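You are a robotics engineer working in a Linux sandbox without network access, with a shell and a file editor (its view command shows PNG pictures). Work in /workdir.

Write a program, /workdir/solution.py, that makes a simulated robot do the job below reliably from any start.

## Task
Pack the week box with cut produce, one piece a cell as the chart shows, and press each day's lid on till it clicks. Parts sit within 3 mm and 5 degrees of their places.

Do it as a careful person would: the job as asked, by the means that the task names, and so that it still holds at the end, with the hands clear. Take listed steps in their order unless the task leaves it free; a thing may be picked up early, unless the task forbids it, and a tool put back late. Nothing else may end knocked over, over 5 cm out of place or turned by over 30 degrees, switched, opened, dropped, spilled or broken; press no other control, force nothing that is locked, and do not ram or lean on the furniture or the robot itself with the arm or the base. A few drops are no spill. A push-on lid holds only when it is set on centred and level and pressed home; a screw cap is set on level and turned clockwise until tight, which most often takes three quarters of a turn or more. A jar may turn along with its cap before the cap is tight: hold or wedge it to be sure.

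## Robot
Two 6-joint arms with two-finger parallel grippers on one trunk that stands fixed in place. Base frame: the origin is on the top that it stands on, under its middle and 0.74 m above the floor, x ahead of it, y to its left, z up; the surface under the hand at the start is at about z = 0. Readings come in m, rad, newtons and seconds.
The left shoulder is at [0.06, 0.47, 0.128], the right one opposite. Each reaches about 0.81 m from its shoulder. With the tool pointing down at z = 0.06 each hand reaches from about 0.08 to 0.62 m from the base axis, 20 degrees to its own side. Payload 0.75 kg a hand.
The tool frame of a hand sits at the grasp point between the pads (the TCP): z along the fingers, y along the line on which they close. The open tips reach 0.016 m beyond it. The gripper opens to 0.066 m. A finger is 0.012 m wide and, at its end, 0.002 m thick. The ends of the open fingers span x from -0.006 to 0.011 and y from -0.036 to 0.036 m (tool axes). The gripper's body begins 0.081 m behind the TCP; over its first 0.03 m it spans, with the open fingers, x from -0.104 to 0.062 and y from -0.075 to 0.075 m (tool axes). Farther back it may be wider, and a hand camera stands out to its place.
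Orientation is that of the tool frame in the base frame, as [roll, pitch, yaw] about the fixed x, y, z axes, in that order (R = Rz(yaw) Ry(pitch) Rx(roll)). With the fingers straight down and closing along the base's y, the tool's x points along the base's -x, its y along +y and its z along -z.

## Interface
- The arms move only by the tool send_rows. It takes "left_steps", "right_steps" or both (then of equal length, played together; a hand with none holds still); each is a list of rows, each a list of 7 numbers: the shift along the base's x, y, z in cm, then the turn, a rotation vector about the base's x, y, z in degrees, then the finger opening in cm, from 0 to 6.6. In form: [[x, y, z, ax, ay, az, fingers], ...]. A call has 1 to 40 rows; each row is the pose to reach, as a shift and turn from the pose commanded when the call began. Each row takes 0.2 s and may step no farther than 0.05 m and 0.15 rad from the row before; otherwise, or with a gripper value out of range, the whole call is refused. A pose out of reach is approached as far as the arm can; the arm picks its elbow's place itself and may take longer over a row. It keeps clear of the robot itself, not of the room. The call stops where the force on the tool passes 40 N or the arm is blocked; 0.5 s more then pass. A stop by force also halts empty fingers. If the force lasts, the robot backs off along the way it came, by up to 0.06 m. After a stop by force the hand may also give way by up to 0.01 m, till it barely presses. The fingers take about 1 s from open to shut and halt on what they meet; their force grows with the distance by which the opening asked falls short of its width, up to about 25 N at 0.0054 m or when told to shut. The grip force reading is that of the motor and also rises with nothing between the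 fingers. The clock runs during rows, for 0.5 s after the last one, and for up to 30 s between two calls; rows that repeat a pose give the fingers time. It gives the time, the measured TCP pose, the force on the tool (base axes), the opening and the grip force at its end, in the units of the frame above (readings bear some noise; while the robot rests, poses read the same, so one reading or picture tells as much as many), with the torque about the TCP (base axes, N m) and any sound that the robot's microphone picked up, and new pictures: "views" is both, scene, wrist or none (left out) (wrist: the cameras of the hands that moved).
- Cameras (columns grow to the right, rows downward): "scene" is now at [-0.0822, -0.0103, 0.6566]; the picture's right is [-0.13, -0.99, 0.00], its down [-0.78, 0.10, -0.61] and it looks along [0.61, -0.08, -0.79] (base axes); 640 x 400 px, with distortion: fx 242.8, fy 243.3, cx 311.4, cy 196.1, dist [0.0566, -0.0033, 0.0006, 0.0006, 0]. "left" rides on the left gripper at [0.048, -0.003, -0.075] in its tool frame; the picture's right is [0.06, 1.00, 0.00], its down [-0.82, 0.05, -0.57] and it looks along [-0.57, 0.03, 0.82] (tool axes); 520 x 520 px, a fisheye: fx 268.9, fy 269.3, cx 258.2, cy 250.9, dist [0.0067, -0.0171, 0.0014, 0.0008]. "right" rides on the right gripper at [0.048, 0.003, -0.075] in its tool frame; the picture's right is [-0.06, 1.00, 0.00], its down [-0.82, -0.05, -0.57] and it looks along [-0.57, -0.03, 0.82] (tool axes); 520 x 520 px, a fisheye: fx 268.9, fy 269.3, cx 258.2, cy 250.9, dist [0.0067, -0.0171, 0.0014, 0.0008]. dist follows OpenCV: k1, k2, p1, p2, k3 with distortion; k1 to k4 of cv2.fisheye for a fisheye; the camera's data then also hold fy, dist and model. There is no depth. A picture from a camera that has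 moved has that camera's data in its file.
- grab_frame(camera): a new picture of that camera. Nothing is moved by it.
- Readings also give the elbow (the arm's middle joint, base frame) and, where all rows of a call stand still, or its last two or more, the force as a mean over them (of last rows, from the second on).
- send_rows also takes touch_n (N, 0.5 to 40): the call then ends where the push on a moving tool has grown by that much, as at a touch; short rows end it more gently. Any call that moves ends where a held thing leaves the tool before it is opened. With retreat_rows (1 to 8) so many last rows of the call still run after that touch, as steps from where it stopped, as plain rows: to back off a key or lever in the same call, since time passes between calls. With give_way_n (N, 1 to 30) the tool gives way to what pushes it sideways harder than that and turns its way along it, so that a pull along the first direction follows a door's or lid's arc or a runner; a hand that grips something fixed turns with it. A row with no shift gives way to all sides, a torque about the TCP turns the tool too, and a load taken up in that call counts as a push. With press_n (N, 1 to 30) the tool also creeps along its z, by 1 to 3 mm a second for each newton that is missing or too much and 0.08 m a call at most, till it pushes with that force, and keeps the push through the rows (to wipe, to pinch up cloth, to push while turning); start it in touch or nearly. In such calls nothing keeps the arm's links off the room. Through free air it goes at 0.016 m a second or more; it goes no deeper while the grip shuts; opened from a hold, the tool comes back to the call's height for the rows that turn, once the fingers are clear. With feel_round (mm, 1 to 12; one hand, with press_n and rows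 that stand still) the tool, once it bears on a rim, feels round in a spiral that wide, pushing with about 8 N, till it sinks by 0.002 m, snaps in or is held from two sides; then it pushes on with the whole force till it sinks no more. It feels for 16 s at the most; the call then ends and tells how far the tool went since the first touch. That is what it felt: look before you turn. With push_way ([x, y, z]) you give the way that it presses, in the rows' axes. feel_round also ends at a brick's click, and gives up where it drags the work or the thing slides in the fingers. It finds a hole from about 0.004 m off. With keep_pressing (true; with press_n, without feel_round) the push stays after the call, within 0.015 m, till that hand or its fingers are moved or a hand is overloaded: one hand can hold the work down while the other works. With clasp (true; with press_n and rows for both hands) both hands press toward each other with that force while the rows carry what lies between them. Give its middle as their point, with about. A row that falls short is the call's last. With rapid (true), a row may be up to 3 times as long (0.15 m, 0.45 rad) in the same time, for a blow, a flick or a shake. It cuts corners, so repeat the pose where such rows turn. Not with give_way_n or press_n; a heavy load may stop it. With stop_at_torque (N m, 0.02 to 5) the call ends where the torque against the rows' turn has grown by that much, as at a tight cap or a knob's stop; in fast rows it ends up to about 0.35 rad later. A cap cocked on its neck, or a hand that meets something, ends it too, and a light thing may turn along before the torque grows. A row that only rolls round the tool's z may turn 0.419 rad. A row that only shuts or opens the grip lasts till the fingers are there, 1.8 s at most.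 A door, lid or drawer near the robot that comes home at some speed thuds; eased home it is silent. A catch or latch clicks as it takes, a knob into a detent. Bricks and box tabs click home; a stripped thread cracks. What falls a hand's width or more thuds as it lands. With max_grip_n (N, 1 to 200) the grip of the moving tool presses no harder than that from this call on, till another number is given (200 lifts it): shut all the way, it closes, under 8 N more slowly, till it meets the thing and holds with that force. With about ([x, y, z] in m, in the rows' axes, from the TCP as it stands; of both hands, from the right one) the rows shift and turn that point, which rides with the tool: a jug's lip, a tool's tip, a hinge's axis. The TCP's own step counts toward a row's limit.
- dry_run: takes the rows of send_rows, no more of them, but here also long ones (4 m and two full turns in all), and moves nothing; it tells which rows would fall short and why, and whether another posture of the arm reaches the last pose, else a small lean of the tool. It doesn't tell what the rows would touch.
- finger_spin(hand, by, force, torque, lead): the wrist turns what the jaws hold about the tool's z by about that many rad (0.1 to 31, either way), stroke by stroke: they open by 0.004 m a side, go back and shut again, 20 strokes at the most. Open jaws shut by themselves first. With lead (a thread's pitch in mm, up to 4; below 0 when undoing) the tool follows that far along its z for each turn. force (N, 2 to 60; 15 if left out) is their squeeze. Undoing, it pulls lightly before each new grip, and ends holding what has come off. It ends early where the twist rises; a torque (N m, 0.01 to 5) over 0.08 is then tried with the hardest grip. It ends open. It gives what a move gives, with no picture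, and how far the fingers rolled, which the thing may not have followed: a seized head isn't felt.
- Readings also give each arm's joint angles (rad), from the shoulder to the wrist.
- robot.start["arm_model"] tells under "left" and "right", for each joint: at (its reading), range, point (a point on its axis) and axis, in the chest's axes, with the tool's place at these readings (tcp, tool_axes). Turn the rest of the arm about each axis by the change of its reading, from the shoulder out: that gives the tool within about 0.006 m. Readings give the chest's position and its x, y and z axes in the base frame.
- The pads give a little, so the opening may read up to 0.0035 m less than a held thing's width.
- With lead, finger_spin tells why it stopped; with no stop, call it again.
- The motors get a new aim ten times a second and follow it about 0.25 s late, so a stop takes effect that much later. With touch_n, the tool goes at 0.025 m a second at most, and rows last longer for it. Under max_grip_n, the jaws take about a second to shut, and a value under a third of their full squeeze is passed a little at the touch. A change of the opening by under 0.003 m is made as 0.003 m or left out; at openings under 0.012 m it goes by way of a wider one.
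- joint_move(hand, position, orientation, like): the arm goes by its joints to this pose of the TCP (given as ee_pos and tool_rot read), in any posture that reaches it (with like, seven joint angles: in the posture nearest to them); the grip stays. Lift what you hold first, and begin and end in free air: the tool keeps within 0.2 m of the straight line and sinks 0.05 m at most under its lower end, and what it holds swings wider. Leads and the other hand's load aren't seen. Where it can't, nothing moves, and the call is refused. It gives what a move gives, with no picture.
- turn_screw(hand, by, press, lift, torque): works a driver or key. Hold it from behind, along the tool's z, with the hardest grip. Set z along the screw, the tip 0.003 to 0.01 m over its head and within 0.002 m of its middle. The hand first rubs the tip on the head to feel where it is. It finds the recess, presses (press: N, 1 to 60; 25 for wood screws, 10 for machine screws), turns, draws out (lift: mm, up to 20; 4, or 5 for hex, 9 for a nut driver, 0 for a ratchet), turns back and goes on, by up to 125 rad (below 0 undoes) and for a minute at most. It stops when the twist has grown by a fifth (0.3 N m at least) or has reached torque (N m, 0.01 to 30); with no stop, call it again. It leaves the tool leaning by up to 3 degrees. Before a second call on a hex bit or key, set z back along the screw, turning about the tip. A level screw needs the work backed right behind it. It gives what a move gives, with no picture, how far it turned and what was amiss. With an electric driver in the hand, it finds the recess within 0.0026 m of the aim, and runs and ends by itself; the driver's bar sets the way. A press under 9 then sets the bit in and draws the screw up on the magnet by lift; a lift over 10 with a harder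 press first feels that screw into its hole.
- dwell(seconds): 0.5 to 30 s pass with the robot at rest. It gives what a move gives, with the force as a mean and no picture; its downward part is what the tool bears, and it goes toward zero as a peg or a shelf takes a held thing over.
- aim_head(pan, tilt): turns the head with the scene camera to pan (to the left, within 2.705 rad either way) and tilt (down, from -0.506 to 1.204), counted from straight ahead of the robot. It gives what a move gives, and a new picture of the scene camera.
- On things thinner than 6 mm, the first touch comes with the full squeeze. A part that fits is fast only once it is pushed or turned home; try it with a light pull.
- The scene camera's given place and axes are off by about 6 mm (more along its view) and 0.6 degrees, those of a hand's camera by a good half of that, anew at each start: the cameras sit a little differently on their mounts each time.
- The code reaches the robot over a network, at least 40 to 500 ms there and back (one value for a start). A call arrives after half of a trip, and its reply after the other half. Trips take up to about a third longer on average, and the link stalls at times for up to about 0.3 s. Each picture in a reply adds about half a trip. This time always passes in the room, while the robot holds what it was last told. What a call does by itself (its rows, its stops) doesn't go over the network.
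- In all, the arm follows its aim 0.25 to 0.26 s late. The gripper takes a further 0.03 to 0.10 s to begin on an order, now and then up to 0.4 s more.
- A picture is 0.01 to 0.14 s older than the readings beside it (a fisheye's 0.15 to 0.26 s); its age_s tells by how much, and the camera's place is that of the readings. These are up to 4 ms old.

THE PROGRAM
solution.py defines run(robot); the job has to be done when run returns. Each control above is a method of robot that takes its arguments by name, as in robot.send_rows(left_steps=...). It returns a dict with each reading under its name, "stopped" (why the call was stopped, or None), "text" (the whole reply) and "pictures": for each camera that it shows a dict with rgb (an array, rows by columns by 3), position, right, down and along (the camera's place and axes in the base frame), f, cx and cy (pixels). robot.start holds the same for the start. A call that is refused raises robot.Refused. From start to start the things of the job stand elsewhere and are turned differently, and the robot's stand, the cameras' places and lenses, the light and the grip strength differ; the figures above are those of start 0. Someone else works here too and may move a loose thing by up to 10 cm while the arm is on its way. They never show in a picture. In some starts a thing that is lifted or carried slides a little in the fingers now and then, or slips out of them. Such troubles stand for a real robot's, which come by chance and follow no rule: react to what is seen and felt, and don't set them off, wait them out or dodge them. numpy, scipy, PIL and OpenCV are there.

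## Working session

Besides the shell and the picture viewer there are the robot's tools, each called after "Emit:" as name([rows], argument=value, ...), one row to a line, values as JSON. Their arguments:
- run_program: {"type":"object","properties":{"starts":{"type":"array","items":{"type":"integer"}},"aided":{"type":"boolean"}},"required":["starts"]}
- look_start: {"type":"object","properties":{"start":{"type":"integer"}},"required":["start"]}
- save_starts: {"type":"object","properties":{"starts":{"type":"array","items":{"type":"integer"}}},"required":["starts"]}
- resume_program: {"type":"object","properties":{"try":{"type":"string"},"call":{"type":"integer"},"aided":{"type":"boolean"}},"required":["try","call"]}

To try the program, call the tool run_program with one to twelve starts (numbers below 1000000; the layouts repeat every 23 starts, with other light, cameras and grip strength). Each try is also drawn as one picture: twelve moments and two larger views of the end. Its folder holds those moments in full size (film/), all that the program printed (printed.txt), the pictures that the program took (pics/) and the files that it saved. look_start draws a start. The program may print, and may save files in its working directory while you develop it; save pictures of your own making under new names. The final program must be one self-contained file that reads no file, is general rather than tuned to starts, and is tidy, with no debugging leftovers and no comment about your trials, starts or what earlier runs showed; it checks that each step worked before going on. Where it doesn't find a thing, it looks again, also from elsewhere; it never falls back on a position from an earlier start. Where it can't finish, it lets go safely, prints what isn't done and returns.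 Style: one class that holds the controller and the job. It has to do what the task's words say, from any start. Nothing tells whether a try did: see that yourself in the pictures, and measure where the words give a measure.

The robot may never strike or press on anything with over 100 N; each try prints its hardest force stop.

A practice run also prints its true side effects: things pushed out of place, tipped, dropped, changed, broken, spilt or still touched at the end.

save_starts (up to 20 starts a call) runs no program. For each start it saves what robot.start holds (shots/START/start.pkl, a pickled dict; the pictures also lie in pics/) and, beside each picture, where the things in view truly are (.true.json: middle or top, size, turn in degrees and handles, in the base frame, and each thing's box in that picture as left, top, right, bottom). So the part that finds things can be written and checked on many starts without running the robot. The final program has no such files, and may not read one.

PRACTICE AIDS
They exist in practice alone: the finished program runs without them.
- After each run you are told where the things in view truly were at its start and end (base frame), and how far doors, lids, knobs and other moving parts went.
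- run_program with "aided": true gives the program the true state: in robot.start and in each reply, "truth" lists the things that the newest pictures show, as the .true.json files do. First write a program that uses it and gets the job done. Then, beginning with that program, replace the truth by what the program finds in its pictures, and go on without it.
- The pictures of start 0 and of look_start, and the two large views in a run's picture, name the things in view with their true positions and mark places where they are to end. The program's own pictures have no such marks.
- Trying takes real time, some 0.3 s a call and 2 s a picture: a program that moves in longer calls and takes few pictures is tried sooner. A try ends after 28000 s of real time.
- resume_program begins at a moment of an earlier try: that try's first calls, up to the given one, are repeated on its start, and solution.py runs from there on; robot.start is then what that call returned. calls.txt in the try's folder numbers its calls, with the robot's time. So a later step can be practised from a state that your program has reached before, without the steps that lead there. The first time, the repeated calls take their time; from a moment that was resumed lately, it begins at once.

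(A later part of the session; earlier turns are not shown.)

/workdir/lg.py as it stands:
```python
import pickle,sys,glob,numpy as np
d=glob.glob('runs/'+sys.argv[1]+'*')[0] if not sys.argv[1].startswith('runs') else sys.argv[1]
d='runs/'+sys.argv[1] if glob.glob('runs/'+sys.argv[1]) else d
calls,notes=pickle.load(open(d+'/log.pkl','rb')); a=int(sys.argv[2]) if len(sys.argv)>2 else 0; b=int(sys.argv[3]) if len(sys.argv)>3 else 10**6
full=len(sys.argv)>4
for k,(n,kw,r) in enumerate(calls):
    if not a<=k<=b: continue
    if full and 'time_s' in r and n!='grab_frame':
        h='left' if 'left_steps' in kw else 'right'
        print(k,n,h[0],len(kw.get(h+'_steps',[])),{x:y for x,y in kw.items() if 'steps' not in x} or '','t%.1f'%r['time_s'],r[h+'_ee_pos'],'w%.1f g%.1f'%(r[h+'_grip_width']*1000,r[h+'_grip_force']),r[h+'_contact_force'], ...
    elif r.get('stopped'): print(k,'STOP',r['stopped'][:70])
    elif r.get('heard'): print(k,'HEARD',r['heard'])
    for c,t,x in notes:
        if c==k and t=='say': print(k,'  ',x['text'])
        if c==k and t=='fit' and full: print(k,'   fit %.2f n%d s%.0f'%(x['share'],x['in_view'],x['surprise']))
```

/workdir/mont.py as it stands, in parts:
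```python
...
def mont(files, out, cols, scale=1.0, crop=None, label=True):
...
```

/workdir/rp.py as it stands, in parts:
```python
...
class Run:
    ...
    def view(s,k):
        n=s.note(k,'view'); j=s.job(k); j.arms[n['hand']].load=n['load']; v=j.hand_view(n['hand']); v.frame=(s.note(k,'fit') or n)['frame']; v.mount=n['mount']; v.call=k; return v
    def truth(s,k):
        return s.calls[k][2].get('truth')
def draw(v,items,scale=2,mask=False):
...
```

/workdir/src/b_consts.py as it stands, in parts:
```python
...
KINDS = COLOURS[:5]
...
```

```bash
cd /workdir && python3 lg.py 021_start53 270 510 | cut -c1-170; python3 lg.py 021_start53 386 393 f | cut -c1-170; cat t19.py | head -30; python3 - <<'E'
import pickle
calls,notes=pickle.load(open('runs/021_start53/log.pkl','rb'))
last=None
for k,(n,kw,r) in enumerate(calls):
    if 275<k<520:
        T=[(t['centre'],t['yaw'],t['tilt'],t['foot_top_z']) for t in r.get('truth') or [] if 'carrot' in t['name']]
        for t in T:
            if last is None: last=[]
            if not any(max(abs(a-b) for a,b in zip(t[0],o[0]))<.003 for o in last): last.append(t); print(k,t)
E
```

```text
271    cell (3, 0)
276    look left carrot  0.89 off 1
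276    pick left carrot [0.289 0.173 0.012] h-115 t0 c0.4
278    presence carrot 0.79
281 STOP stopped in row 8 (left hand): the held thing left the tool; the comman
281    SETBACK stopped in row 8 (left hand): the held thing left the tool
285    found [('carrot', 3, [0.28, 0.166, 0.004], 0.76)] missing []
287    look left carrot *3 0.77 off 0
287    pick left carrot [0.28  0.166 0.029] h-60 t0 c0.0
289    presence carrot 0.81
292    held 29.7 hang 25.3
300    look right carrot none
300    SETBACK the carrot isn't where it was
304    found [] missing ['carrot']
306    found [] missing ['carrot']
308    found [] missing ['carrot']
310    found [] missing ['carrot']
313    found [] missing ['carrot']
316    found [] missing ['carrot']
319    found [] missing ['carrot']
322    found [] missing ['carrot']
325    found [] missing ['carrot']
328    found [] missing ['carrot']
331    found [] missing ['carrot']
334    found [] missing ['carrot']
337    found [('carrot', 2, [0.254, -0.38, 0.0], 0.68)] missing []
339    look right carrot  0.50 off 3
339    pick right carrot [ 0.251 -0.379  0.008] h-5 t0 c0.1
343    presence carrot 0.41
346    SETBACK the grip on the carrot is 0 mm wide
349    found [] missing ['carrot']
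351    found [] missing ['carrot']
353    found [('carrot', 2, [0.254, -0.38, 0.0], 0.7)] missing []
355    look right carrot  0.50 off 3
355    pick right carrot [ 0.251 -0.379  0.008] h-5 t0 c3.1
357    presence carrot 0.44
360    SETBACK the grip on the carrot is 0 mm wide
363    found [] missing ['carrot']
365    found [] missing ['carrot']
367    found [] missing ['carrot']
369    found [] missing ['carrot']
371    found [] missing ['carrot']
373    found [('carrot', 2, [0.232, -0.062, 0.0], 0.59)] missing []
376    look left carrot  0.71 off 1
376    pick left carrot [0.293 0.242 0.012] h-90 t0 c0.2
380    presence carrot 0.57
383    held 30.2 hang 8.8
386 STOP stopped in row 5 (left hand): the force on the tool passed its limit a
392    SETBACK stopped in row 5 (left hand): the force on the tool passed its limit at 50 N (the readings are from after the stop)
394    look left carrot  0.71 off 6
394    pick left carrot [0.288 0.245 0.012] h-85 t0 c0.1
397    presence carrot 0.60
400    held 29.7 hang 8.6
403 STOP stopped in row 5 (left hand): the force on the tool passed its limit a
409    SETBACK stopped in row 5 (left hand): the force on the tool passed its limit at 57 N (the readings are from after the stop)
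411    look left carrot  0.66 off 5
411    pick left carrot [0.284 0.247 0.012] h-80 t0 c0.1
414    presence carrot 0.60
417    held 30.0 hang 7.4
420 STOP stopped in row 4 (left hand): the force on the tool passed its limit a
426    SETBACK stopped in row 4 (left hand): the force on the tool passed its limit at 48 N (the readings are from after the stop)
428    look left carrot  0.66 off 3
428    pick left carrot [0.282 0.245 0.012] h-80 t0 c0.6
431    presence carrot 0.58
434    held 29.7 hang 8.5
435 STOP stopped in row 7 (left hand): the held thing left the tool; the comman
435    SETBACK stopped in row 7 (left hand): the held thing left the tool
439    found [('carrot', 3, [0.204, 0.182, 0.004], 0.71)] missing []
441    look left carrot *3 0.74 off 1
441    pick left carrot [0.204 0.182 0.029] h-60 t0 c0.0
444    presence carrot 0.77
447    held 29.7 hang 25.3
455    look right carrot none
455    SETBACK the carrot isn't where it was
459    found [] missing ['carrot']
461    found [] missing ['carrot']
463    found [] missing ['carrot']
465    found [] missing ['carrot']
468    found [] missing ['carrot']
471    found [] missing ['carrot']
474    found [] missing ['carrot']
477    found [] missing ['carrot']
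480    found [] missing ['carrot']
483    found [] missing ['carrot']
486    found [] missing ['carrot']
489    found [] missing ['carrot']
492    found [] missing ['carrot']
494    found [] missing ['carrot']
496    found [] missing ['carrot']
498    found [] missing ['carrot']
501    found [('carrot', 3, [0.174, 0.112, 0.004], 0.47)] missing []
504    look right carrot none
504    SETBACK the carrot isn't where it was
508    found [] missing ['carrot']
510    found [] missing ['carrot']
386 send_rows l 9  t857.4 [0.1576, 0.0998, 0.0663] w28.0 g16.2 [-1.4, 1.9, 6.4] stopped in row 5 (left hand): the force on the tool passed its limit at 50 N (the readings
387 send_rows l 6  t859.2 [0.156, 0.1016, 0.1] w27.4 g14.3 [-0.5, -0.4, -2.3]  
388 send_rows l 11  t862.0 [0.2857, 0.2381, 0.1032] w27.4 g14.3 [4.7, -2.9, 1.1]  
389 send_rows l 6  t863.7 [0.2844, 0.2413, 0.0581] w26.9 g12.5 [0.1, 0.3, -2.7]  
390 send_rows l 7  t865.7 [0.2874, 0.2415, 0.0288] w26.9 g12.3 [0.3, -0.6, -2.6]  
391 send_rows l 5  t867.5 [0.2869, 0.2406, 0.0292] w47.9 g0.0 [1.6, -1.3, -3.0]  
392 send_rows l 10  t870.1 [0.2854, 0.2401, 0.1201] w47.9 g0.0 [-1.5, 1.1, 0.3]  
392    SETBACK stopped in row 5 (left hand): the force on the tool passed its limit at 50 N (the readings are from after the stop)
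393 send_rows l 5  t874.9 [0.2861, 0.2388, 0.1007] w65.8 g0.0 [3.0, -2.7, -0.1]  
from rp import *
COL=dict(apple=(0,0,255),carrot=(0,140,255),cucumber=(0,255,0),kale=(255,255,0),pineapple=(255,0,255))
def drawp(v,P,scale=1.5):
    im=draw(v,[],scale)
    for p in P:
        h=cv2.convexHull(np.float32((project(v,apply(p.frame,p.shape.points))+.5)*scale-.5)); cv2.polylines(im,[np.int32(h*8)],True,COL[p.kind],1,cv2.LINE_AA,3)
        cv2.putText(im,'%.2f'%p.score+('' if p.shape.usual else '*'),tuple(np.int32(h.mean(0)[0]-[14,0])),0,.42,(255,0,0),1,cv2.LINE_AA)
    return im
if __name__=='__main__':
  ims=[]
  for n,i in (('006_start2',11),('006_start2',13),('008_start5',22),('008_start4',20)):
    r=Run(n); v=r.view(r.views()[i]); t=time.time()
    P=find_pieces(v,plane_points((.17,.55,.04,.32),.04,.004).reshape(-1,3),[s for s in SHAPES if s.usual]); print(len(P),time.time()-t)
    ims.append(drawp(v,P))
  mont(ims,'v/a.png',2)
276 ([0.29, 0.238, 0.019], -94.0, 0, [0.004, 0.034])
276 ([0.284, 0.168, 0.019], -115.0, 0, [0.004, 0.034])
276 ([0.373, -0.102, 0.019], -96.0, 0, [0.004, 0.034])
281 ([0.275, 0.163, 0.026], 123.0, 94, [0.0, 0.051])
292 ([0.274, 0.163, 0.099], 124.0, 94, [0.074, 0.124])
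293 ([0.159, 0.103, 0.097], 88.0, 94, [0.072, 0.123])
294 ([0.159, 0.102, 0.056], 86.0, 94, [0.031, 0.081])
295 ([0.16, 0.102, 0.026], 85.0, 94, [0.0, 0.051])
383 ([0.29, 0.237, 0.094], -94.0, 1, [0.079, 0.109])
384 ([0.159, 0.103, 0.089], -104.0, 1, [0.074, 0.105])
385 ([0.16, 0.099, 0.061], -100.0, 10, [0.042, 0.081])
386 ([0.158, 0.094, 0.062], -100.0, 16, [0.039, 0.084])
387 ([0.157, 0.096, 0.095], -100.0, 17, [0.072, 0.118])
388 ([0.288, 0.236, 0.1], -90.0, 19, [0.076, 0.123])
389 ([0.286, 0.239, 0.057], -89.0, 22, [0.032, 0.081])
390 ([0.289, 0.238, 0.027], -89.0, 21, [0.003, 0.051])
391 ([0.284, 0.24, 0.019], -88.0, 0, [0.004, 0.034])
400 ([0.283, 0.238, 0.092], -87.0, 0, [0.077, 0.108])
401 ([0.158, 0.103, 0.093], -102.0, 0, [0.077, 0.108])
405 ([0.284, 0.24, 0.101], -85.0, 18, [0.078, 0.124])
406 ([0.282, 0.239, 0.054], -85.0, 19, [0.031, 0.078])
407 ([0.283, 0.241, 0.025], -85.0, 18, [0.002, 0.048])
408 ([0.28, 0.242, 0.019], -83.0, 0, [0.003, 0.034])
417 ([0.279, 0.241, 0.094], -82.0, 1, [0.078, 0.11])
418 ([0.16, 0.095, 0.091], -103.0, 1, [0.076, 0.107])
420 ([0.157, 0.087, 0.06], -101.0, 17, [0.038, 0.083])
420 ([0.159, 0.098, 0.025], 60.0, 101, [-0.002, 0.052])
421 ([0.158, 0.091, 0.095], -101.0, 18, [0.072, 0.118])
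422 ([0.281, 0.241, 0.098], -80.0, 21, [0.074, 0.122])
434 ([0.279, 0.238, 0.094], -79.0, 2, [0.078, 0.109])
435 ([0.199, 0.179, 0.025], 140.0, 94, [0.0, 0.05])
447 ([0.2, 0.18, 0.099], 142.0, 94, [0.074, 0.124])
449 ([0.158, 0.096, 0.067], 89.0, 103, [0.039, 0.095])
450 ([0.16, 0.093, 0.065], 89.0, 103, [0.037, 0.093])
451 ([0.118, 0.013, 0.022], 39.0, 92, [-0.002, 0.047])
451 ([0.17, 0.109, 0.025], 58.0, 96, [-0.001, 0.051])
```

```bash
cd /workdir && python3 lg.py 021_start53 510 800 | grep -v "found \[\]" | grep -v "aim\|spot\|presence" | cut -c1-130; cat > t56.py <<'E'
from t19 import *
r=Run(sys.argv[1]); ims=[]
for k in map(int,sys.argv[2:]):
    v=r.view(k); items=[(t['centre'],(255,0,255)) for t in r.truth(k) or [] if t['name'].split()[0] in KINDS]
    im=draw(v,items,1.0); cv2.putText(im,str(k),(5,20),0,.7,(255,255,255),2); ims.append(im)
mont(ims,'v/a.png',3,1)
E
python3 t56.py 021_start53 300 304 339 373 455 504
```

```text
512    found [('carrot', 3, [0.122, 0.015, 0.0], 0.56)] missing []
515    look right carrot *3 0.43 off 2
515    pick right carrot [0.121 0.016 0.025] h80 t0 c0.0
521    held 29.1 hang 25.7
529    cell (3, 1)
534    look left apple  0.70 off 3
534    pick left apple [0.167 0.251 0.004] h-70 t6 c0.7
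542    held 24.6 hang 2.0
551    look right apple  0.63 off 3
551    pick right apple [0.166 0.107 0.004] h85 t6 c0.4
558    held 24.4 hang 1.9
565    cell (3, 2)
570    look left pineapple  0.95 off 6
570    pick left pineapple [0.238 0.241 0.026] h-5 t0 c0.2
576    held 32.5 hang 21.9
584    look right pineapple  0.60 off 1
584    pick right pineapple [0.165 0.101 0.026] h85 t6 c0.4
591    held 32.2 hang 24.9
597    cell (4, 1)
602    look left cucumber  0.86 off 4
602    pick left cucumber [0.362 0.237 0.023] h-30 t0 c0.0
608    held 39.8 hang 18.5
616    look right cucumber  0.71 off 3
616    pick right cucumber [0.167 0.098 0.023] h70 t6 c0.4
625    held 39.5 hang 22.4
631    cell (4, 2)
633    SETBACK neither hand can take the carrot as it lies
648    found [('carrot', 2, [0.165, 0.17, 0.004], 0.79)] missing []
651    look right carrot  0.77 off 1
651    pick right carrot [0.164 0.17  0.012] h110 t24 c1.8
658    held 28.6 hang 11.0
667    cell (4, 0)
693 HEARD snap
716 HEARD snap
738 HEARD snap
761 HEARD snap
784 HEARD snap
```

View /workdir/v/a.png

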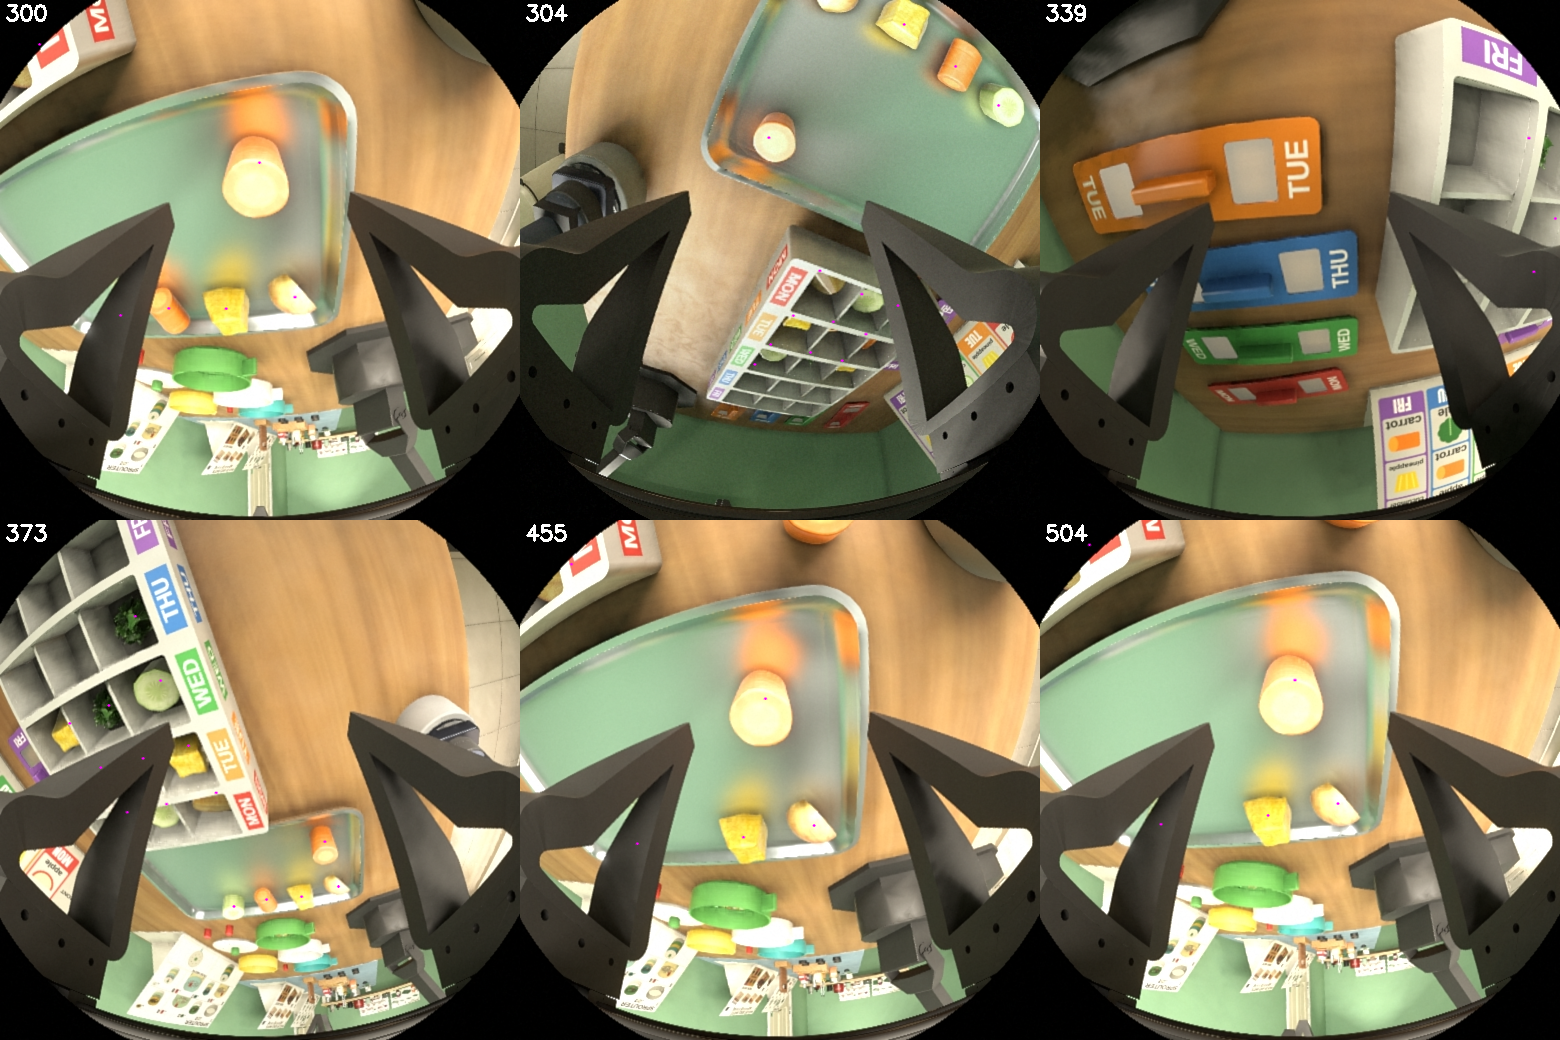

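```bash
cd /workdir && ls && wc -l src/*.py && ls -d runs/* 2>/dev/null | tail -15; ls -d tr* 2>/dev/null | tail
```

```text
base_explore.py
build.py
cam.py
ck.py
dbg.py
ds.py
e1.py
e2.py
e3.py
e4.py
e5.py
e6.py
e7.py
e8.py
e9.py
ed.py
fit0.py
kin.py
lg.py
mont.py
p1.py
pics
res1.pkl
rp.py
runs
shots
solution.py
src
start0
t1.py
t10.py
t11.py
t12.py
t13.py
t14.py
t15.py
t16.py
t17.py
t18.py
t19.py
t2.py
t20.py
t21.py
t22.py
t23.py
t24.py
t24b.py
t25.py
t26.py
t26b.py
t27.py
t28.py
t29.py
t3.py
t30.py
t31.py
t32.py
t33.py
t34.py
t35.py
t4.py
t40.py
t41.py
t42.py
t43.py
t44.py
t45.py
t46.py
t47.py
t48.py
t49.py
t5.py
t50.py
t51.py
t52.py
t53.py
t54.py
t55.py
t56.py
t6.py
t7.py
t8.py
t9.py
v
  413 src/a_head.py
   38 src/b_consts.py
  177 src/b_pieces.py
  134 src/b_things.py
  264 src/c_robot.py
   44 src/d_box.py
  161 src/e_look.py
  121 src/f_plan.py
  146 src/g_pack.py
  209 src/h_lids.py
    4 src/z_run.py
 1711 total
runs/017_start2
runs/018_start11
runs/019_start11
runs/019_start2
runs/020_start11
runs/021_start46
runs/021_start48
runs/021_start52
runs/021_start53
runs/021_start54
runs/021_start55
runs/021_start56
runs/021_start57
runs/021_start58
runs/021_start59
```

```bash
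cd /workdir && cat src/a_head.py src/b_consts.py
```

```text
"""Packs the week box as its chart shows and presses each day's lid on.

The arms' readings are some millimetres and degrees off, so the program calibrates both arms and
hand cameras against the box, and goes on doing so with each picture. Every thing is looked at from
nearby just before it is taken. Neither arm spans both the whole tray and the whole box: where no
one hand can do a transfer, the piece is set down on a free spot of the tray for the other hand.

Units are m and rad. A pose is a 4 x 4 matrix in the base frame. A hand's pose is that of the point
between its fingertips, with the tool's axes.
"""
from itertools import product
from types import SimpleNamespace

import cv2
import numpy as np
from scipy.linalg import block_diag
from scipy.optimize import linear_sum_assignment
from scipy.spatial.transform import Rotation

rad = np.radians

# The robot.
HANDS = ("left", "right")
JOINTS = [0, 1, 3, 4, 5, 6]                         # the six of the seven readings that move
FINGERTIP = np.array([0.003, 0.0, 0.016])           # in the tool frame
FULL_OPENING = 0.066
KNUCKLES = np.array([(0, 0.034, -0.08), (0, -0.034, -0.08)])        # in the hand's frame
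BASE_RADIUS, BASE_HEIGHT = 0.148, 0.17              # the room round an arm's base that they keep out of
SERVO_BIAS = rad([0.1, -0.4, 0.35, -0.15, -1.1, 0.4])       # command less reading, before learning
SERVO_SLACK = rad([0.1, 0.65, 0.45, 0.15, 0.15, 0.15])      # half the band in which a joint sticks
SHOULDER_SAG = rad(-2.6)                            # per m of reach
ARM_DOUBT = np.r_[rad([2, 1.5, 1.5, 4, 3, 3]), rad([0.35] * 3), 0.003, 0.003, 0.005]
ARM_DRIFT = np.r_[rad([0.02, 0.03, 0.03, 0.04, 0.05, 0.04]), np.zeros(6)]
PICTURE_DOUBT = np.r_[rad([0.1] * 3), [0.0004] * 3]

# The box. Its frame lies under the middle of the cells, x to the back and y towards Monday.
DAYS = ("Monday", "Tuesday", "Wednesday", "Thursday", "Friday")
DAY_HUES = (0, 28, 125, 212, 278)                   # degrees: labels, lids and chart columns
ROWS = ("front", "middle", "back")
DAY_PITCH, ROW_PITCH, CELL_HALF = 0.066, 0.061, 0.029
BOX_OUTLINE = (-0.1167, 0.0947, -0.1658, 0.1658)
BOX_LABEL = (-0.1142, -0.0967, -0.0251, 0.0251)
BOX_TOP, DIVIDER_TOP, CELL_FLOOR = 0.060, 0.053, 0.003
BOX_DOUBT, BOX_DRIFT = np.array([0.02, 0.02, 0.06]), np.array([0.0002, 0.0002, 0.001])

# A lid. Its frame lies under the middle of its plug, x along it.
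LID_OUTLINE = (-0.0944, 0.0944, -0.0323, 0.0323)
LID_WINDOW = (0.0357, 0.066, -0.0212, 0.0212)
LID_PLUG, LID_PLATE = 0.0054, 0.0074
HANDLE_LENGTH, HANDLE_WIDTH = 0.055, 0.012


class Setback(Exception):
    """A step went wrong, and may be tried again."""


class GiveUp(Exception):
    """The job can't go on."""


# ---------------------------------------------------------------- geometry

def pose(rotation=np.eye(3), position=(0, 0, 0)):
    result = np.eye(4)
    result[:3, :3], result[:3, 3] = rotation, position
    return result


def turn(vector):
    return cv2.Rodrigues(np.array(vector, float))[0]


def twist(six):
    """The pose with this rotation vector and shift."""
    return pose(turn(six[:3]), six[3:6])


def flat(x, y, yaw, z=0.0):
    return pose(turn([0, 0, yaw]), [x, y, z])


def shifted(frame, x=0.0, y=0.0, z=0.0):
    return pose(frame[:3, :3], frame[:3, 3] + [x, y, z])


def apply(frame, points):
    return np.asarray(points) @ frame[:3, :3].T + frame[:3, 3]


def inverse(frame):
    return pose(frame[:3, :3].T, -frame[:3, :3].T @ frame[:3, 3])


def difference(a, b):
    """The turn and shift, in base axes, that take pose b to pose a."""
    return np.r_[Rotation.from_matrix(a[:3, :3] @ b[:3, :3].T).as_rotvec(), a[:3, 3] - b[:3, 3]]


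def waypoints(start, goal, step, angle):
    """The poses on the straight way from start to goal, no more than this shift and turn apart."""
    way = difference(goal, start)
    count = int(max(np.linalg.norm(way[3:]) / step, np.linalg.norm(way[:3]) / angle)) + 1
    return [pose(turn(part[:3]) @ start[:3, :3], start[:3, 3] + part[3:])
            for part in np.arange(1, count + 1)[:, None] / count * way]


def yaw_of(frame):
    return np.arctan2(frame[1, 0], frame[0, 0])


def wrap(angle, period=2 * np.pi):
    return (angle + period / 2) % period - period / 2


def orthonormal(columns):
    u, _, vt = np.linalg.svd(np.array(columns, float).T)
    return u @ vt


def updated(state, doubt, own, values, covariance):
    """A state and its covariance, given the new values and covariance of a part of it."""
    prior = doubt[np.ix_(own, own)]
    gain = doubt[:, own] @ np.linalg.inv(prior)
    return state + gain @ (values - state[own]), doubt - gain @ (prior - covariance) @ gain.T


def hand_pose(position, heading, tilt=0.0):
    """Fingers down, closing across the heading, their tips leaning towards it by tilt."""
    return pose(turn([0, 0, heading]) @ turn([0, -tilt, 0]) @ np.diag([-1.0, 1.0, -1.0]), position)


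def drawn_back(frame, z):
    """A hand's pose drawn back along its fingers to this height."""
    return frame @ pose(position=[0, 0, (z - frame[2, 3]) / frame[2, 2]])


def at_height(frame, z):
    return shifted(frame, z=z - frame[2, 3])


def forward(arm, angles):
    """The hand's pose at these joint angles, and its Jacobian."""
    frame, axes, points = np.eye(4), [], []
    for axis, point, angle in zip(arm.axes, arm.points, angles - arm.zero):
        axes.append(frame[:3, :3] @ axis)
        points.append(apply(frame, point))
        rotation = turn(axis * angle)
        frame = frame @ pose(rotation, point - rotation @ point)
    frame = frame @ arm.home
    return frame, np.hstack([axes, np.cross(axes, frame[:3, 3] - np.array(points))]).T


def backward(arm, goal, seed):
    """The joint angles near seed that give this pose, or None."""
    angles = np.array(seed, float)
    for _ in range(40):
        frame, jacobian = forward(arm, angles)
        error = difference(goal, frame)
        if np.abs(error).max() < 1e-5:
            return angles
        step = np.linalg.solve(jacobian.T @ jacobian + 1e-6 * np.eye(6), jacobian.T @ error)
        angles += step / max(1.0, np.abs(step).max() / 0.4)
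    return None


# ---------------------------------------------------------------- pictures

def make_view(picture, frame=None):
    """A picture with its lens, its camera's pose and a mask of the pixels that show the room."""
    if frame is None:
        frame = pose(orthonormal([picture[k] for k in ("right", "down", "along")]), picture["position"])
    view = SimpleNamespace(
        rgb=np.ascontiguousarray(picture["rgb"]), frame=frame, dist=np.array(picture["dist"]),
        focal=np.array([picture["f"], picture["fy"]]), centre=np.array([picture["cx"], picture["cy"]]),
        fisheye=picture["model"] == "fisheye")
    view.log = cv2.GaussianBlur(np.log(view.rgb.astype(np.float32) + 40), (0, 0), 0.7)
    view.chroma = 1.5 * (view.log - view.log.mean(2, keepdims=True))
    view.mask = np.zeros(view.rgb.shape[:2], np.float32)
    view.mask[3:-3, 3:-3] = 1
    if view.fisheye:
        rows, columns = np.indices(view.mask.shape)
        view.mask *= np.hypot(columns - view.centre[0], rows - view.centre[1]) < view.focal[0]
    view.lens_mask = view.mask.copy()
    return view


def lens(view, points):
    """The pixels of points given in the camera's frame."""
    k = view.dist
    if view.fisheye:
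        radius = np.hypot(points[..., 0], points[..., 1]) + 1e-12
        angle = np.minimum(np.arctan2(radius, points[..., 2]), 1.6)
        a2 = angle * angle
        bent = angle * (1 + a2 * (k[0] + a2 * (k[1] + a2 * (k[2] + a2 * k[3]))))
        return points[..., :2] * (bent / radius)[..., None] * view.focal + view.centre
    x, y = (np.clip(points[..., i] / np.maximum(points[..., 2], 1e-3), -2, 2) for i in (0, 1))
    r2 = x * x + y * y
    gain = 1 + r2 * (k[0] + r2 * (k[1] + r2 * k[4]))
    bent = np.stack([x * gain + 2 * k[2] * x * y + k[3] * (r2 + 2 * x * x),
                     y * gain + k[2] * (r2 + 2 * y * y) + 2 * k[3] * x * y], -1)
    return bent * view.focal + view.centre


def project(view, points):
    return lens(view, apply(inverse(view.frame), points))


def sample(image, pixels):
    """The image's values at an array of pixels; zero outside it."""
    grid = pixels.astype(np.float32).reshape(len(pixels), -1, 2)
    return cv2.remap(image, grid, None, cv2.INTER_LINEAR).reshape(pixels.shape[:-1] + image.shape[2:])


def plane_points(bounds, step, z=0.0):
    x, y = np.meshgrid(np.arange(bounds[0], bounds[1] + step / 2, step),
                       np.arange(bounds[2], bounds[3] + step / 2, step), indexing="ij")
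    return np.stack([x, y, np.full_like(x, z)], -1)


def hide(view, points):
    """Masks what lies behind the hull of these points, given in the camera's frame."""
    hull = cv2.convexHull(np.int32(lens(view, points).reshape(-1, 2)))
    cv2.fillConvexPoly(view.mask, hull, 0)
    cv2.polylines(view.mask, [hull], True, 0, 5)


def hue_and_saturation(rgb):
    hsv = cv2.cvtColor(np.float32(rgb).reshape(len(rgb), -1, 3) / 255, cv2.COLOR_RGB2HSV).reshape(rgb.shape)
    return hsv[..., 0], hsv[..., 1]


def day_colours(rgb):
    """How much each pixel looks like each day's colour, from 0 to 1."""
    hue, saturation = hue_and_saturation(rgb)
    hue = hue - 22 * ramp(np.float32(rgb[..., 1]), 128, 255) * ramp(np.float32(rgb[..., 0]), 235, 255)      # strong light turns red to yellow
    return [np.exp(-0.5 * (wrap(hue - own, 360) / width) ** 2) * np.clip((saturation - 0.1) / 0.3, 0, 1)
            for own, width in zip(DAY_HUES, (12, 12, 25, 20, 25))]


def scan(view, images, templates, bounds, step, frames, reach):
    """Slides templates, drawn over bounds, along the xy plane of each frame by up to reach.

    Gives the best score and the pose at which it was met."""
    area = np.array(bounds) + np.array([-1, 1, -1, 1]) * np.ceil(np.repeat(reach, 2) / step) * step
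    points, best = plane_points(area, step), (-np.inf, None)
    images = [np.float32(image * view.mask) for image in images]
    for frame in frames:
        pixels = project(view, apply(frame, points))
        scores = sum(cv2.matchTemplate(sample(image, pixels), np.float32(template), cv2.TM_CCORR)
                     for image, template in zip(images, templates))
        if scores.max() > best[0]:
            i, j = np.unravel_index(scores.argmax(), scores.shape)
            best = scores.max(), frame @ flat(area[0] - bounds[0] + i * step, area[2] - bounds[2] + j * step, 0)
    return best


def inside(points, bounds, margin=0.0):
    return ((points[..., 0] > bounds[0] - margin) & (points[..., 0] < bounds[1] + margin)
            & (points[..., 1] > bounds[2] - margin) & (points[..., 1] < bounds[3] + margin))


def balanced(plus, minus):
    """A template that gives the mean over one region less that over another."""
    return plus / plus.sum() - minus / minus.sum()


# ---------------------------------------------------------------- edge models
# An edge model is an array [point, (place, direction along the edge, towards its darker side), xyz].

def edge(start, end, darker, step=0.004):
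    start, end = np.array(start, float), np.array(end, float)
    length = np.linalg.norm(end - start)
    return np.array([[place, (end - start) / length, darker]
                     for place in np.linspace(start, end, max(2, int(length / step) + 1))])


def rectangle(bounds, z, outward, corner, y=0.0, step=0.004):
    x0, x1, y0, y1 = np.array(bounds) + [0, 0, y, y]
    return np.concatenate([
        edge((x0, y0 + corner, z), (x0, y1 - corner, z), (-outward, 0, 0), step),
        edge((x1, y0 + corner, z), (x1, y1 - corner, z), (outward, 0, 0), step),
        edge((x0 + corner, y0, z), (x1 - corner, y0, z), (0, -outward, 0), step),
        edge((x0 + corner, y1, z), (x1 - corner, y1, z), (0, outward, 0), step)])


def day_y(day):
    return (2 - day) * DAY_PITCH


def box_edges(closed):
    outline = rectangle(BOX_OUTLINE, BOX_TOP, 1, 0.006)
    for day in closed:
        outline = outline[~inside(outline[:, 0] - [0, day_y(day), 0], LID_OUTLINE, 0.004)]
    parts = [outline] + [rectangle(BOX_LABEL, BOX_TOP, -1, 0.002, day_y(day), 0.003) for day in range(len(DAYS))]
    for y in (day_y(day) for day in range(len(DAYS)) if day not in closed):
        parts.append(rectangle((-0.09, 0.09, -CELL_HALF, CELL_HALF), BOX_TOP, -1, 0.005, y))
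        for middle in (-ROW_PITCH / 2, ROW_PITCH / 2):
            for side in (-1, 1):
                x = middle + side * 0.00155
                parts.append(edge((x, y - 0.02, DIVIDER_TOP), (x, y + 0.02, DIVIDER_TOP), (side, 0, 0)))
    return np.concatenate(parts)


def lid_edges(y=0.0, z=0.0):
    window = rectangle(LID_WINDOW, LID_PLATE + z, 1, 0.004, y, 0.003)
    return np.concatenate([rectangle(LID_OUTLINE, LID_PLATE + z, -1, 0.006, y), window, window * [-1, 1, 1]])


def finger_lines(opening, side, z):
    """A finger's two outlines in the hand's camera, at z behind its tip, in the hand's frame."""
    z = np.asarray(z, float)
    return (np.stack([-0.0041 - 0.367 * z, side * (opening / 2 - 0.0001 + 0.103 * z), -z], -1),
            np.stack([0.0057 + 0.198 * z, side * (opening / 2 + 0.002 + 0.44 * z), -z], -1))


def finger_edges(opening):
    parts = []
    for side in (-1, 1):
        far, near = finger_lines(opening, side, [0.004, 0.041, 0.056])
        tip = side * opening / 2
        parts += [edge(far[0], far[2], (1, 0, 0), 0.0025), edge(near[0], near[1], (-1, 0, 0), 0.0025),
                  edge((-0.0025, tip, 0.0002), (0.0035, tip, 0.0002), (0, 0, -1), 0.0008)]
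    return np.concatenate(parts)


def seek_edges(view, image, mask, model, frame, span):
    """Seeks a model's edges across their expected places; frame is the model's pose in the camera.

    In a grey image an edge must darken the model's way, in a colour image it may be any change.
    Gives, per point, the offset in pixels, the edge's strength, whether it is in view, and how the
    offset changes with a twist of the model in its own frame."""
    places = model[:, 0]
    pixels = lens(view, apply(frame, places))
    slopes = np.stack([lens(view, apply(frame, places + 1e-5 * axis)) - pixels for axis in np.eye(3)], -1) / 1e-5
    along, darker = (np.einsum("nij,nj->ni", slopes, model[:, k]) for k in (1, 2))
    across = np.stack([along[:, 1], -along[:, 0]], 1) / (np.linalg.norm(along, axis=1, keepdims=True) + 1e-9)
    across *= np.where((across * darker).sum(1) < 0, -1, 1)[:, None]
    steps = np.arange(-np.ceil(2.5 * span) - 1, np.ceil(2.5 * span) + 1.1, 0.5)
    line = pixels[:, None] + steps[None, :, None] * across[:, None]
    profile = sample(image, line)
    change = profile[:, :-2] - profile[:, 2:]
    if change.ndim == 3:
        change = np.sqrt((change ** 2).mean(2))
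    steps, shown = steps[2:-2], sample(mask, line)[:, 2:-2] > 0.99
    before, here, after = change[:, :-2], change[:, 1:-1], change[:, 2:]
    peak = (here >= before) & (here > after) & shown
    best = np.argmax(peak * np.minimum(here, 0.2) * np.exp(-0.5 * (steps / span) ** 2), axis=1)
    a, b, c, found = (array[np.arange(len(best)), best] for array in (before, here, after, peak))
    offsets = steps[best] + 0.5 * np.clip(0.5 * (a - c) / np.minimum(a - 2 * b + c, -1e-6), -1, 1)
    in_view = shown[:, len(steps) // 2]
    gradient = np.einsum("ni,nij->nj", across, slopes)
    return (offsets, found * in_view * np.clip((b - 0.015) / 0.06, 0, 1), in_view,
            np.hstack([np.cross(places, gradient), gradient]))


def align(view, parts, place, mean, covariance, spans, guess=None):
    """Fits parameters, with this prior, so that the parts' edges lie on those of the picture.

    parts are (image, mask, edge model); place(parameters) gives their poses in the camera. Bright
    things bloom, so each part's edges may also lie off by a common amount. Gives the parameters,
    their covariance, and for each part how many points lie on an edge and how many are in view."""
    count, blooms = len(mean), np.eye(len(parts))
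    values = np.r_[mean if guess is None else guess, np.zeros(len(parts))]
    mean, prior = np.r_[mean, np.zeros(len(parts))], block_diag(np.linalg.inv(covariance), blooms / 0.5 ** 2)
    for span in spans:
        frames = place(values[:count])
        nudged = [place(values[:count] + 1e-6 * unit) for unit in np.eye(count)]
        found = []
        for k, (part, frame) in enumerate(zip(parts, frames)):
            offsets, strength, in_view, slopes = seek_edges(view, *part, frame, span)
            changes = np.array([inverse(frame) @ other[k] for other in nudged])
            chain = changes[:, [2, 0, 1, 0, 1, 2], [1, 2, 0, 3, 3, 3]].T / 1e-6
            owner = np.full(len(offsets), k)
            found.append((offsets - values[count + k], strength, in_view, np.hstack([slopes @ chain, blooms[owner]]), owner))
        offsets, strength, in_view, jacobian, owner = map(np.concatenate, zip(*found))
        step = np.zeros(len(values))
        for softness in (0.9, 0.8, 0.7, 0.6, 0.5, 0.5):
            weights = strength / (1 + ((offsets - jacobian @ step) / (span * softness)) ** 2) ** 2
            weights = weights / max(1.0, span / 2) ** 2
            information = jacobian.T @ (jacobian * weights[:, None]) + prior
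            step = np.linalg.solve(information, jacobian.T @ (weights * offsets) - prior @ (values - mean))
        values += step
    on_edge = strength * (np.abs(offsets - jacobian @ step) < 1.2)
    support = [(on_edge[owner == k].sum(), in_view[owner == k].sum()) for k in range(len(parts))]
    return values[:count], np.linalg.inv(information)[:count, :count], support


def agreement(view, part, frame):
    """How well a part at this pose in the camera explains the picture's edges."""
    offsets, strength, in_view, _ = seek_edges(view, *part, frame, 2)
    return (strength * (np.abs(offsets) < 2)).sum() - 0.3 * in_view.sum()


def scan_for_box(view, around, reach, yaws, closed=()):
    """The box's rough pose, by its white top, darker cells and coloured labels."""
    step = 0.003
    bounds = np.array(BOX_OUTLINE) + [-0.009, 0.009, -0.009, 0.009]
    points = plane_points(bounds, step)
    columns = [inside(points - [0, day_y(day), 0], (-0.09, 0.09, -CELL_HALF, CELL_HALF)) for day in range(len(DAYS))]
    labels = [inside(points - [0, day_y(day), 0], BOX_LABEL) for day in range(len(DAYS))]
    for day in closed:
        on_lid = points - [0, day_y(day), 0]
        labels[day] |= inside(on_lid, LID_OUTLINE) & ~inside(np.abs(on_lid), LID_WINDOW)
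    top = inside(points, BOX_OUTLINE) & ~np.any(columns + labels, axis=0)
    beside = (cv2.dilate(np.uint8(top), np.ones((5, 5))) > 0) & ~top
    white = view.log.min(2)
    contrast = np.clip((white - cv2.GaussianBlur(white, (0, 0), 8)) / 0.15, -1, 1)
    templates = [balanced(top, beside)] + [(0.5 if day in closed else 0.15) * balanced(label, ~label if day in closed else top)
                                           for day, label in enumerate(labels)]
    frames = [around @ flat(0, 0, yaw, BOX_TOP) for yaw in yaws]
    score, frame = scan(view, [contrast] + day_colours(view.rgb), templates, bounds, step, frames, reach)
    return score, shifted(frame, z=-BOX_TOP)


CALIBRATION_POSES = {   # x, y, z, heading, tilt in the box's frame
    "right": [(0, 0, 0.22, 0, 10), (0, 0.03, 0.14, -60, 0), (0, -0.08, 0.12, 0, 0), (0.03, 0, 0.15, 50, -5),
              (0, 0.02, 0.20, 90, 15), (-0.04, 0.11, 0.11, 90, 10)],
    "left": [(0, 0.15, 0.20, -90, 25), (0, 0.16, 0.12, -90, 10), (-0.04, 0.15, 0.15, -30, 5),
             (-0.04, 0.14, 0.13, -130, 10), (0, 0.22, 0.11, -90, 25)]}

# The produce: the hues (degrees) and the saturations at which each kind's colour begins, is full, fades
# and ends, the brightnesses at which it begins and is full, and how likely it is to wash out to white.
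PRODUCE_COLOURS = {"apple": ((-15, 3, 26, 42), (0.1, 0.28, 0.76, 0.95), (0, 110), 0.45),
                   "carrot": ((13, 20, 30, 39), (0.18, 0.42, 1, 2), (40, 150), 0.2),
                   "cucumber": ((30, 42, 100, 125), (0.03, 0.1, 0.36, 0.55), (50, 170), 0.85),
                   "kale": ((45, 75, 135, 175), (0.0, 0.1, 1, 2), (0, 8), 0.0),
                   "pineapple": ((28, 35, 48, 58), (0.2, 0.4, 1, 2), (30, 130), 0.25),
                   "apple flesh": ((5, 22, 48, 58), (0.12, 0.28, 0.75, 0.95), (10, 120), 0.5)}
COLOURS = list(PRODUCE_COLOURS)
KINDS = COLOURS[:5]
DIRECTIONS, BORDER = 12, 120        # of the feature maps
TRAY_FLOOR = 0.004
TRAY_OUTLINE, TRAY_FLAT, TRAY_RIM = (-0.176, 0.176, -0.127, 0.127), (-0.156, 0.156, -0.107, 0.107), 0.02

# The chart. Its frame lies at the middle of the card's foot, x up the card and y towards Monday.
CHART_LEAN = rad(28)
CHART_COLUMNS = 0.126 - 0.0715 * np.arange(len(DAYS))
CHART_HEADING = (0.019, 0.051, -0.034, 0.034)
CHART_ROWS = np.array([0.0865, 0.158, 0.230])

PARKING = {"left": (0.24, 0.38, 0.23), "right": (0.24, -0.42, 0.23)}
TRAVEL_HEIGHT = 0.10                # of empty fingertips
CARRY_HEIGHT = BOX_TOP + 0.018      # of a carried piece's underside
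TILTS = rad([0, 6, 12, 18, 24, -10, -20])
PRODUCE_GRIP, LID_GRIP = 15, 25      # newtons
TABLE, TERRAIN_STEP = (0.0, 0.8, -0.7, 0.6), 0.002
RELAY_COST = 6
LID_OPENING = 0.03
LID_CARRY = 0.097                   # the height of a carried lid's underside
LID_PUSH = 30                       # newtons
LID_NUDGES = ((0, 0), (0, 0), (0.002, 0), (-0.002, 0), (0, 0.002), (0, -0.002))
```

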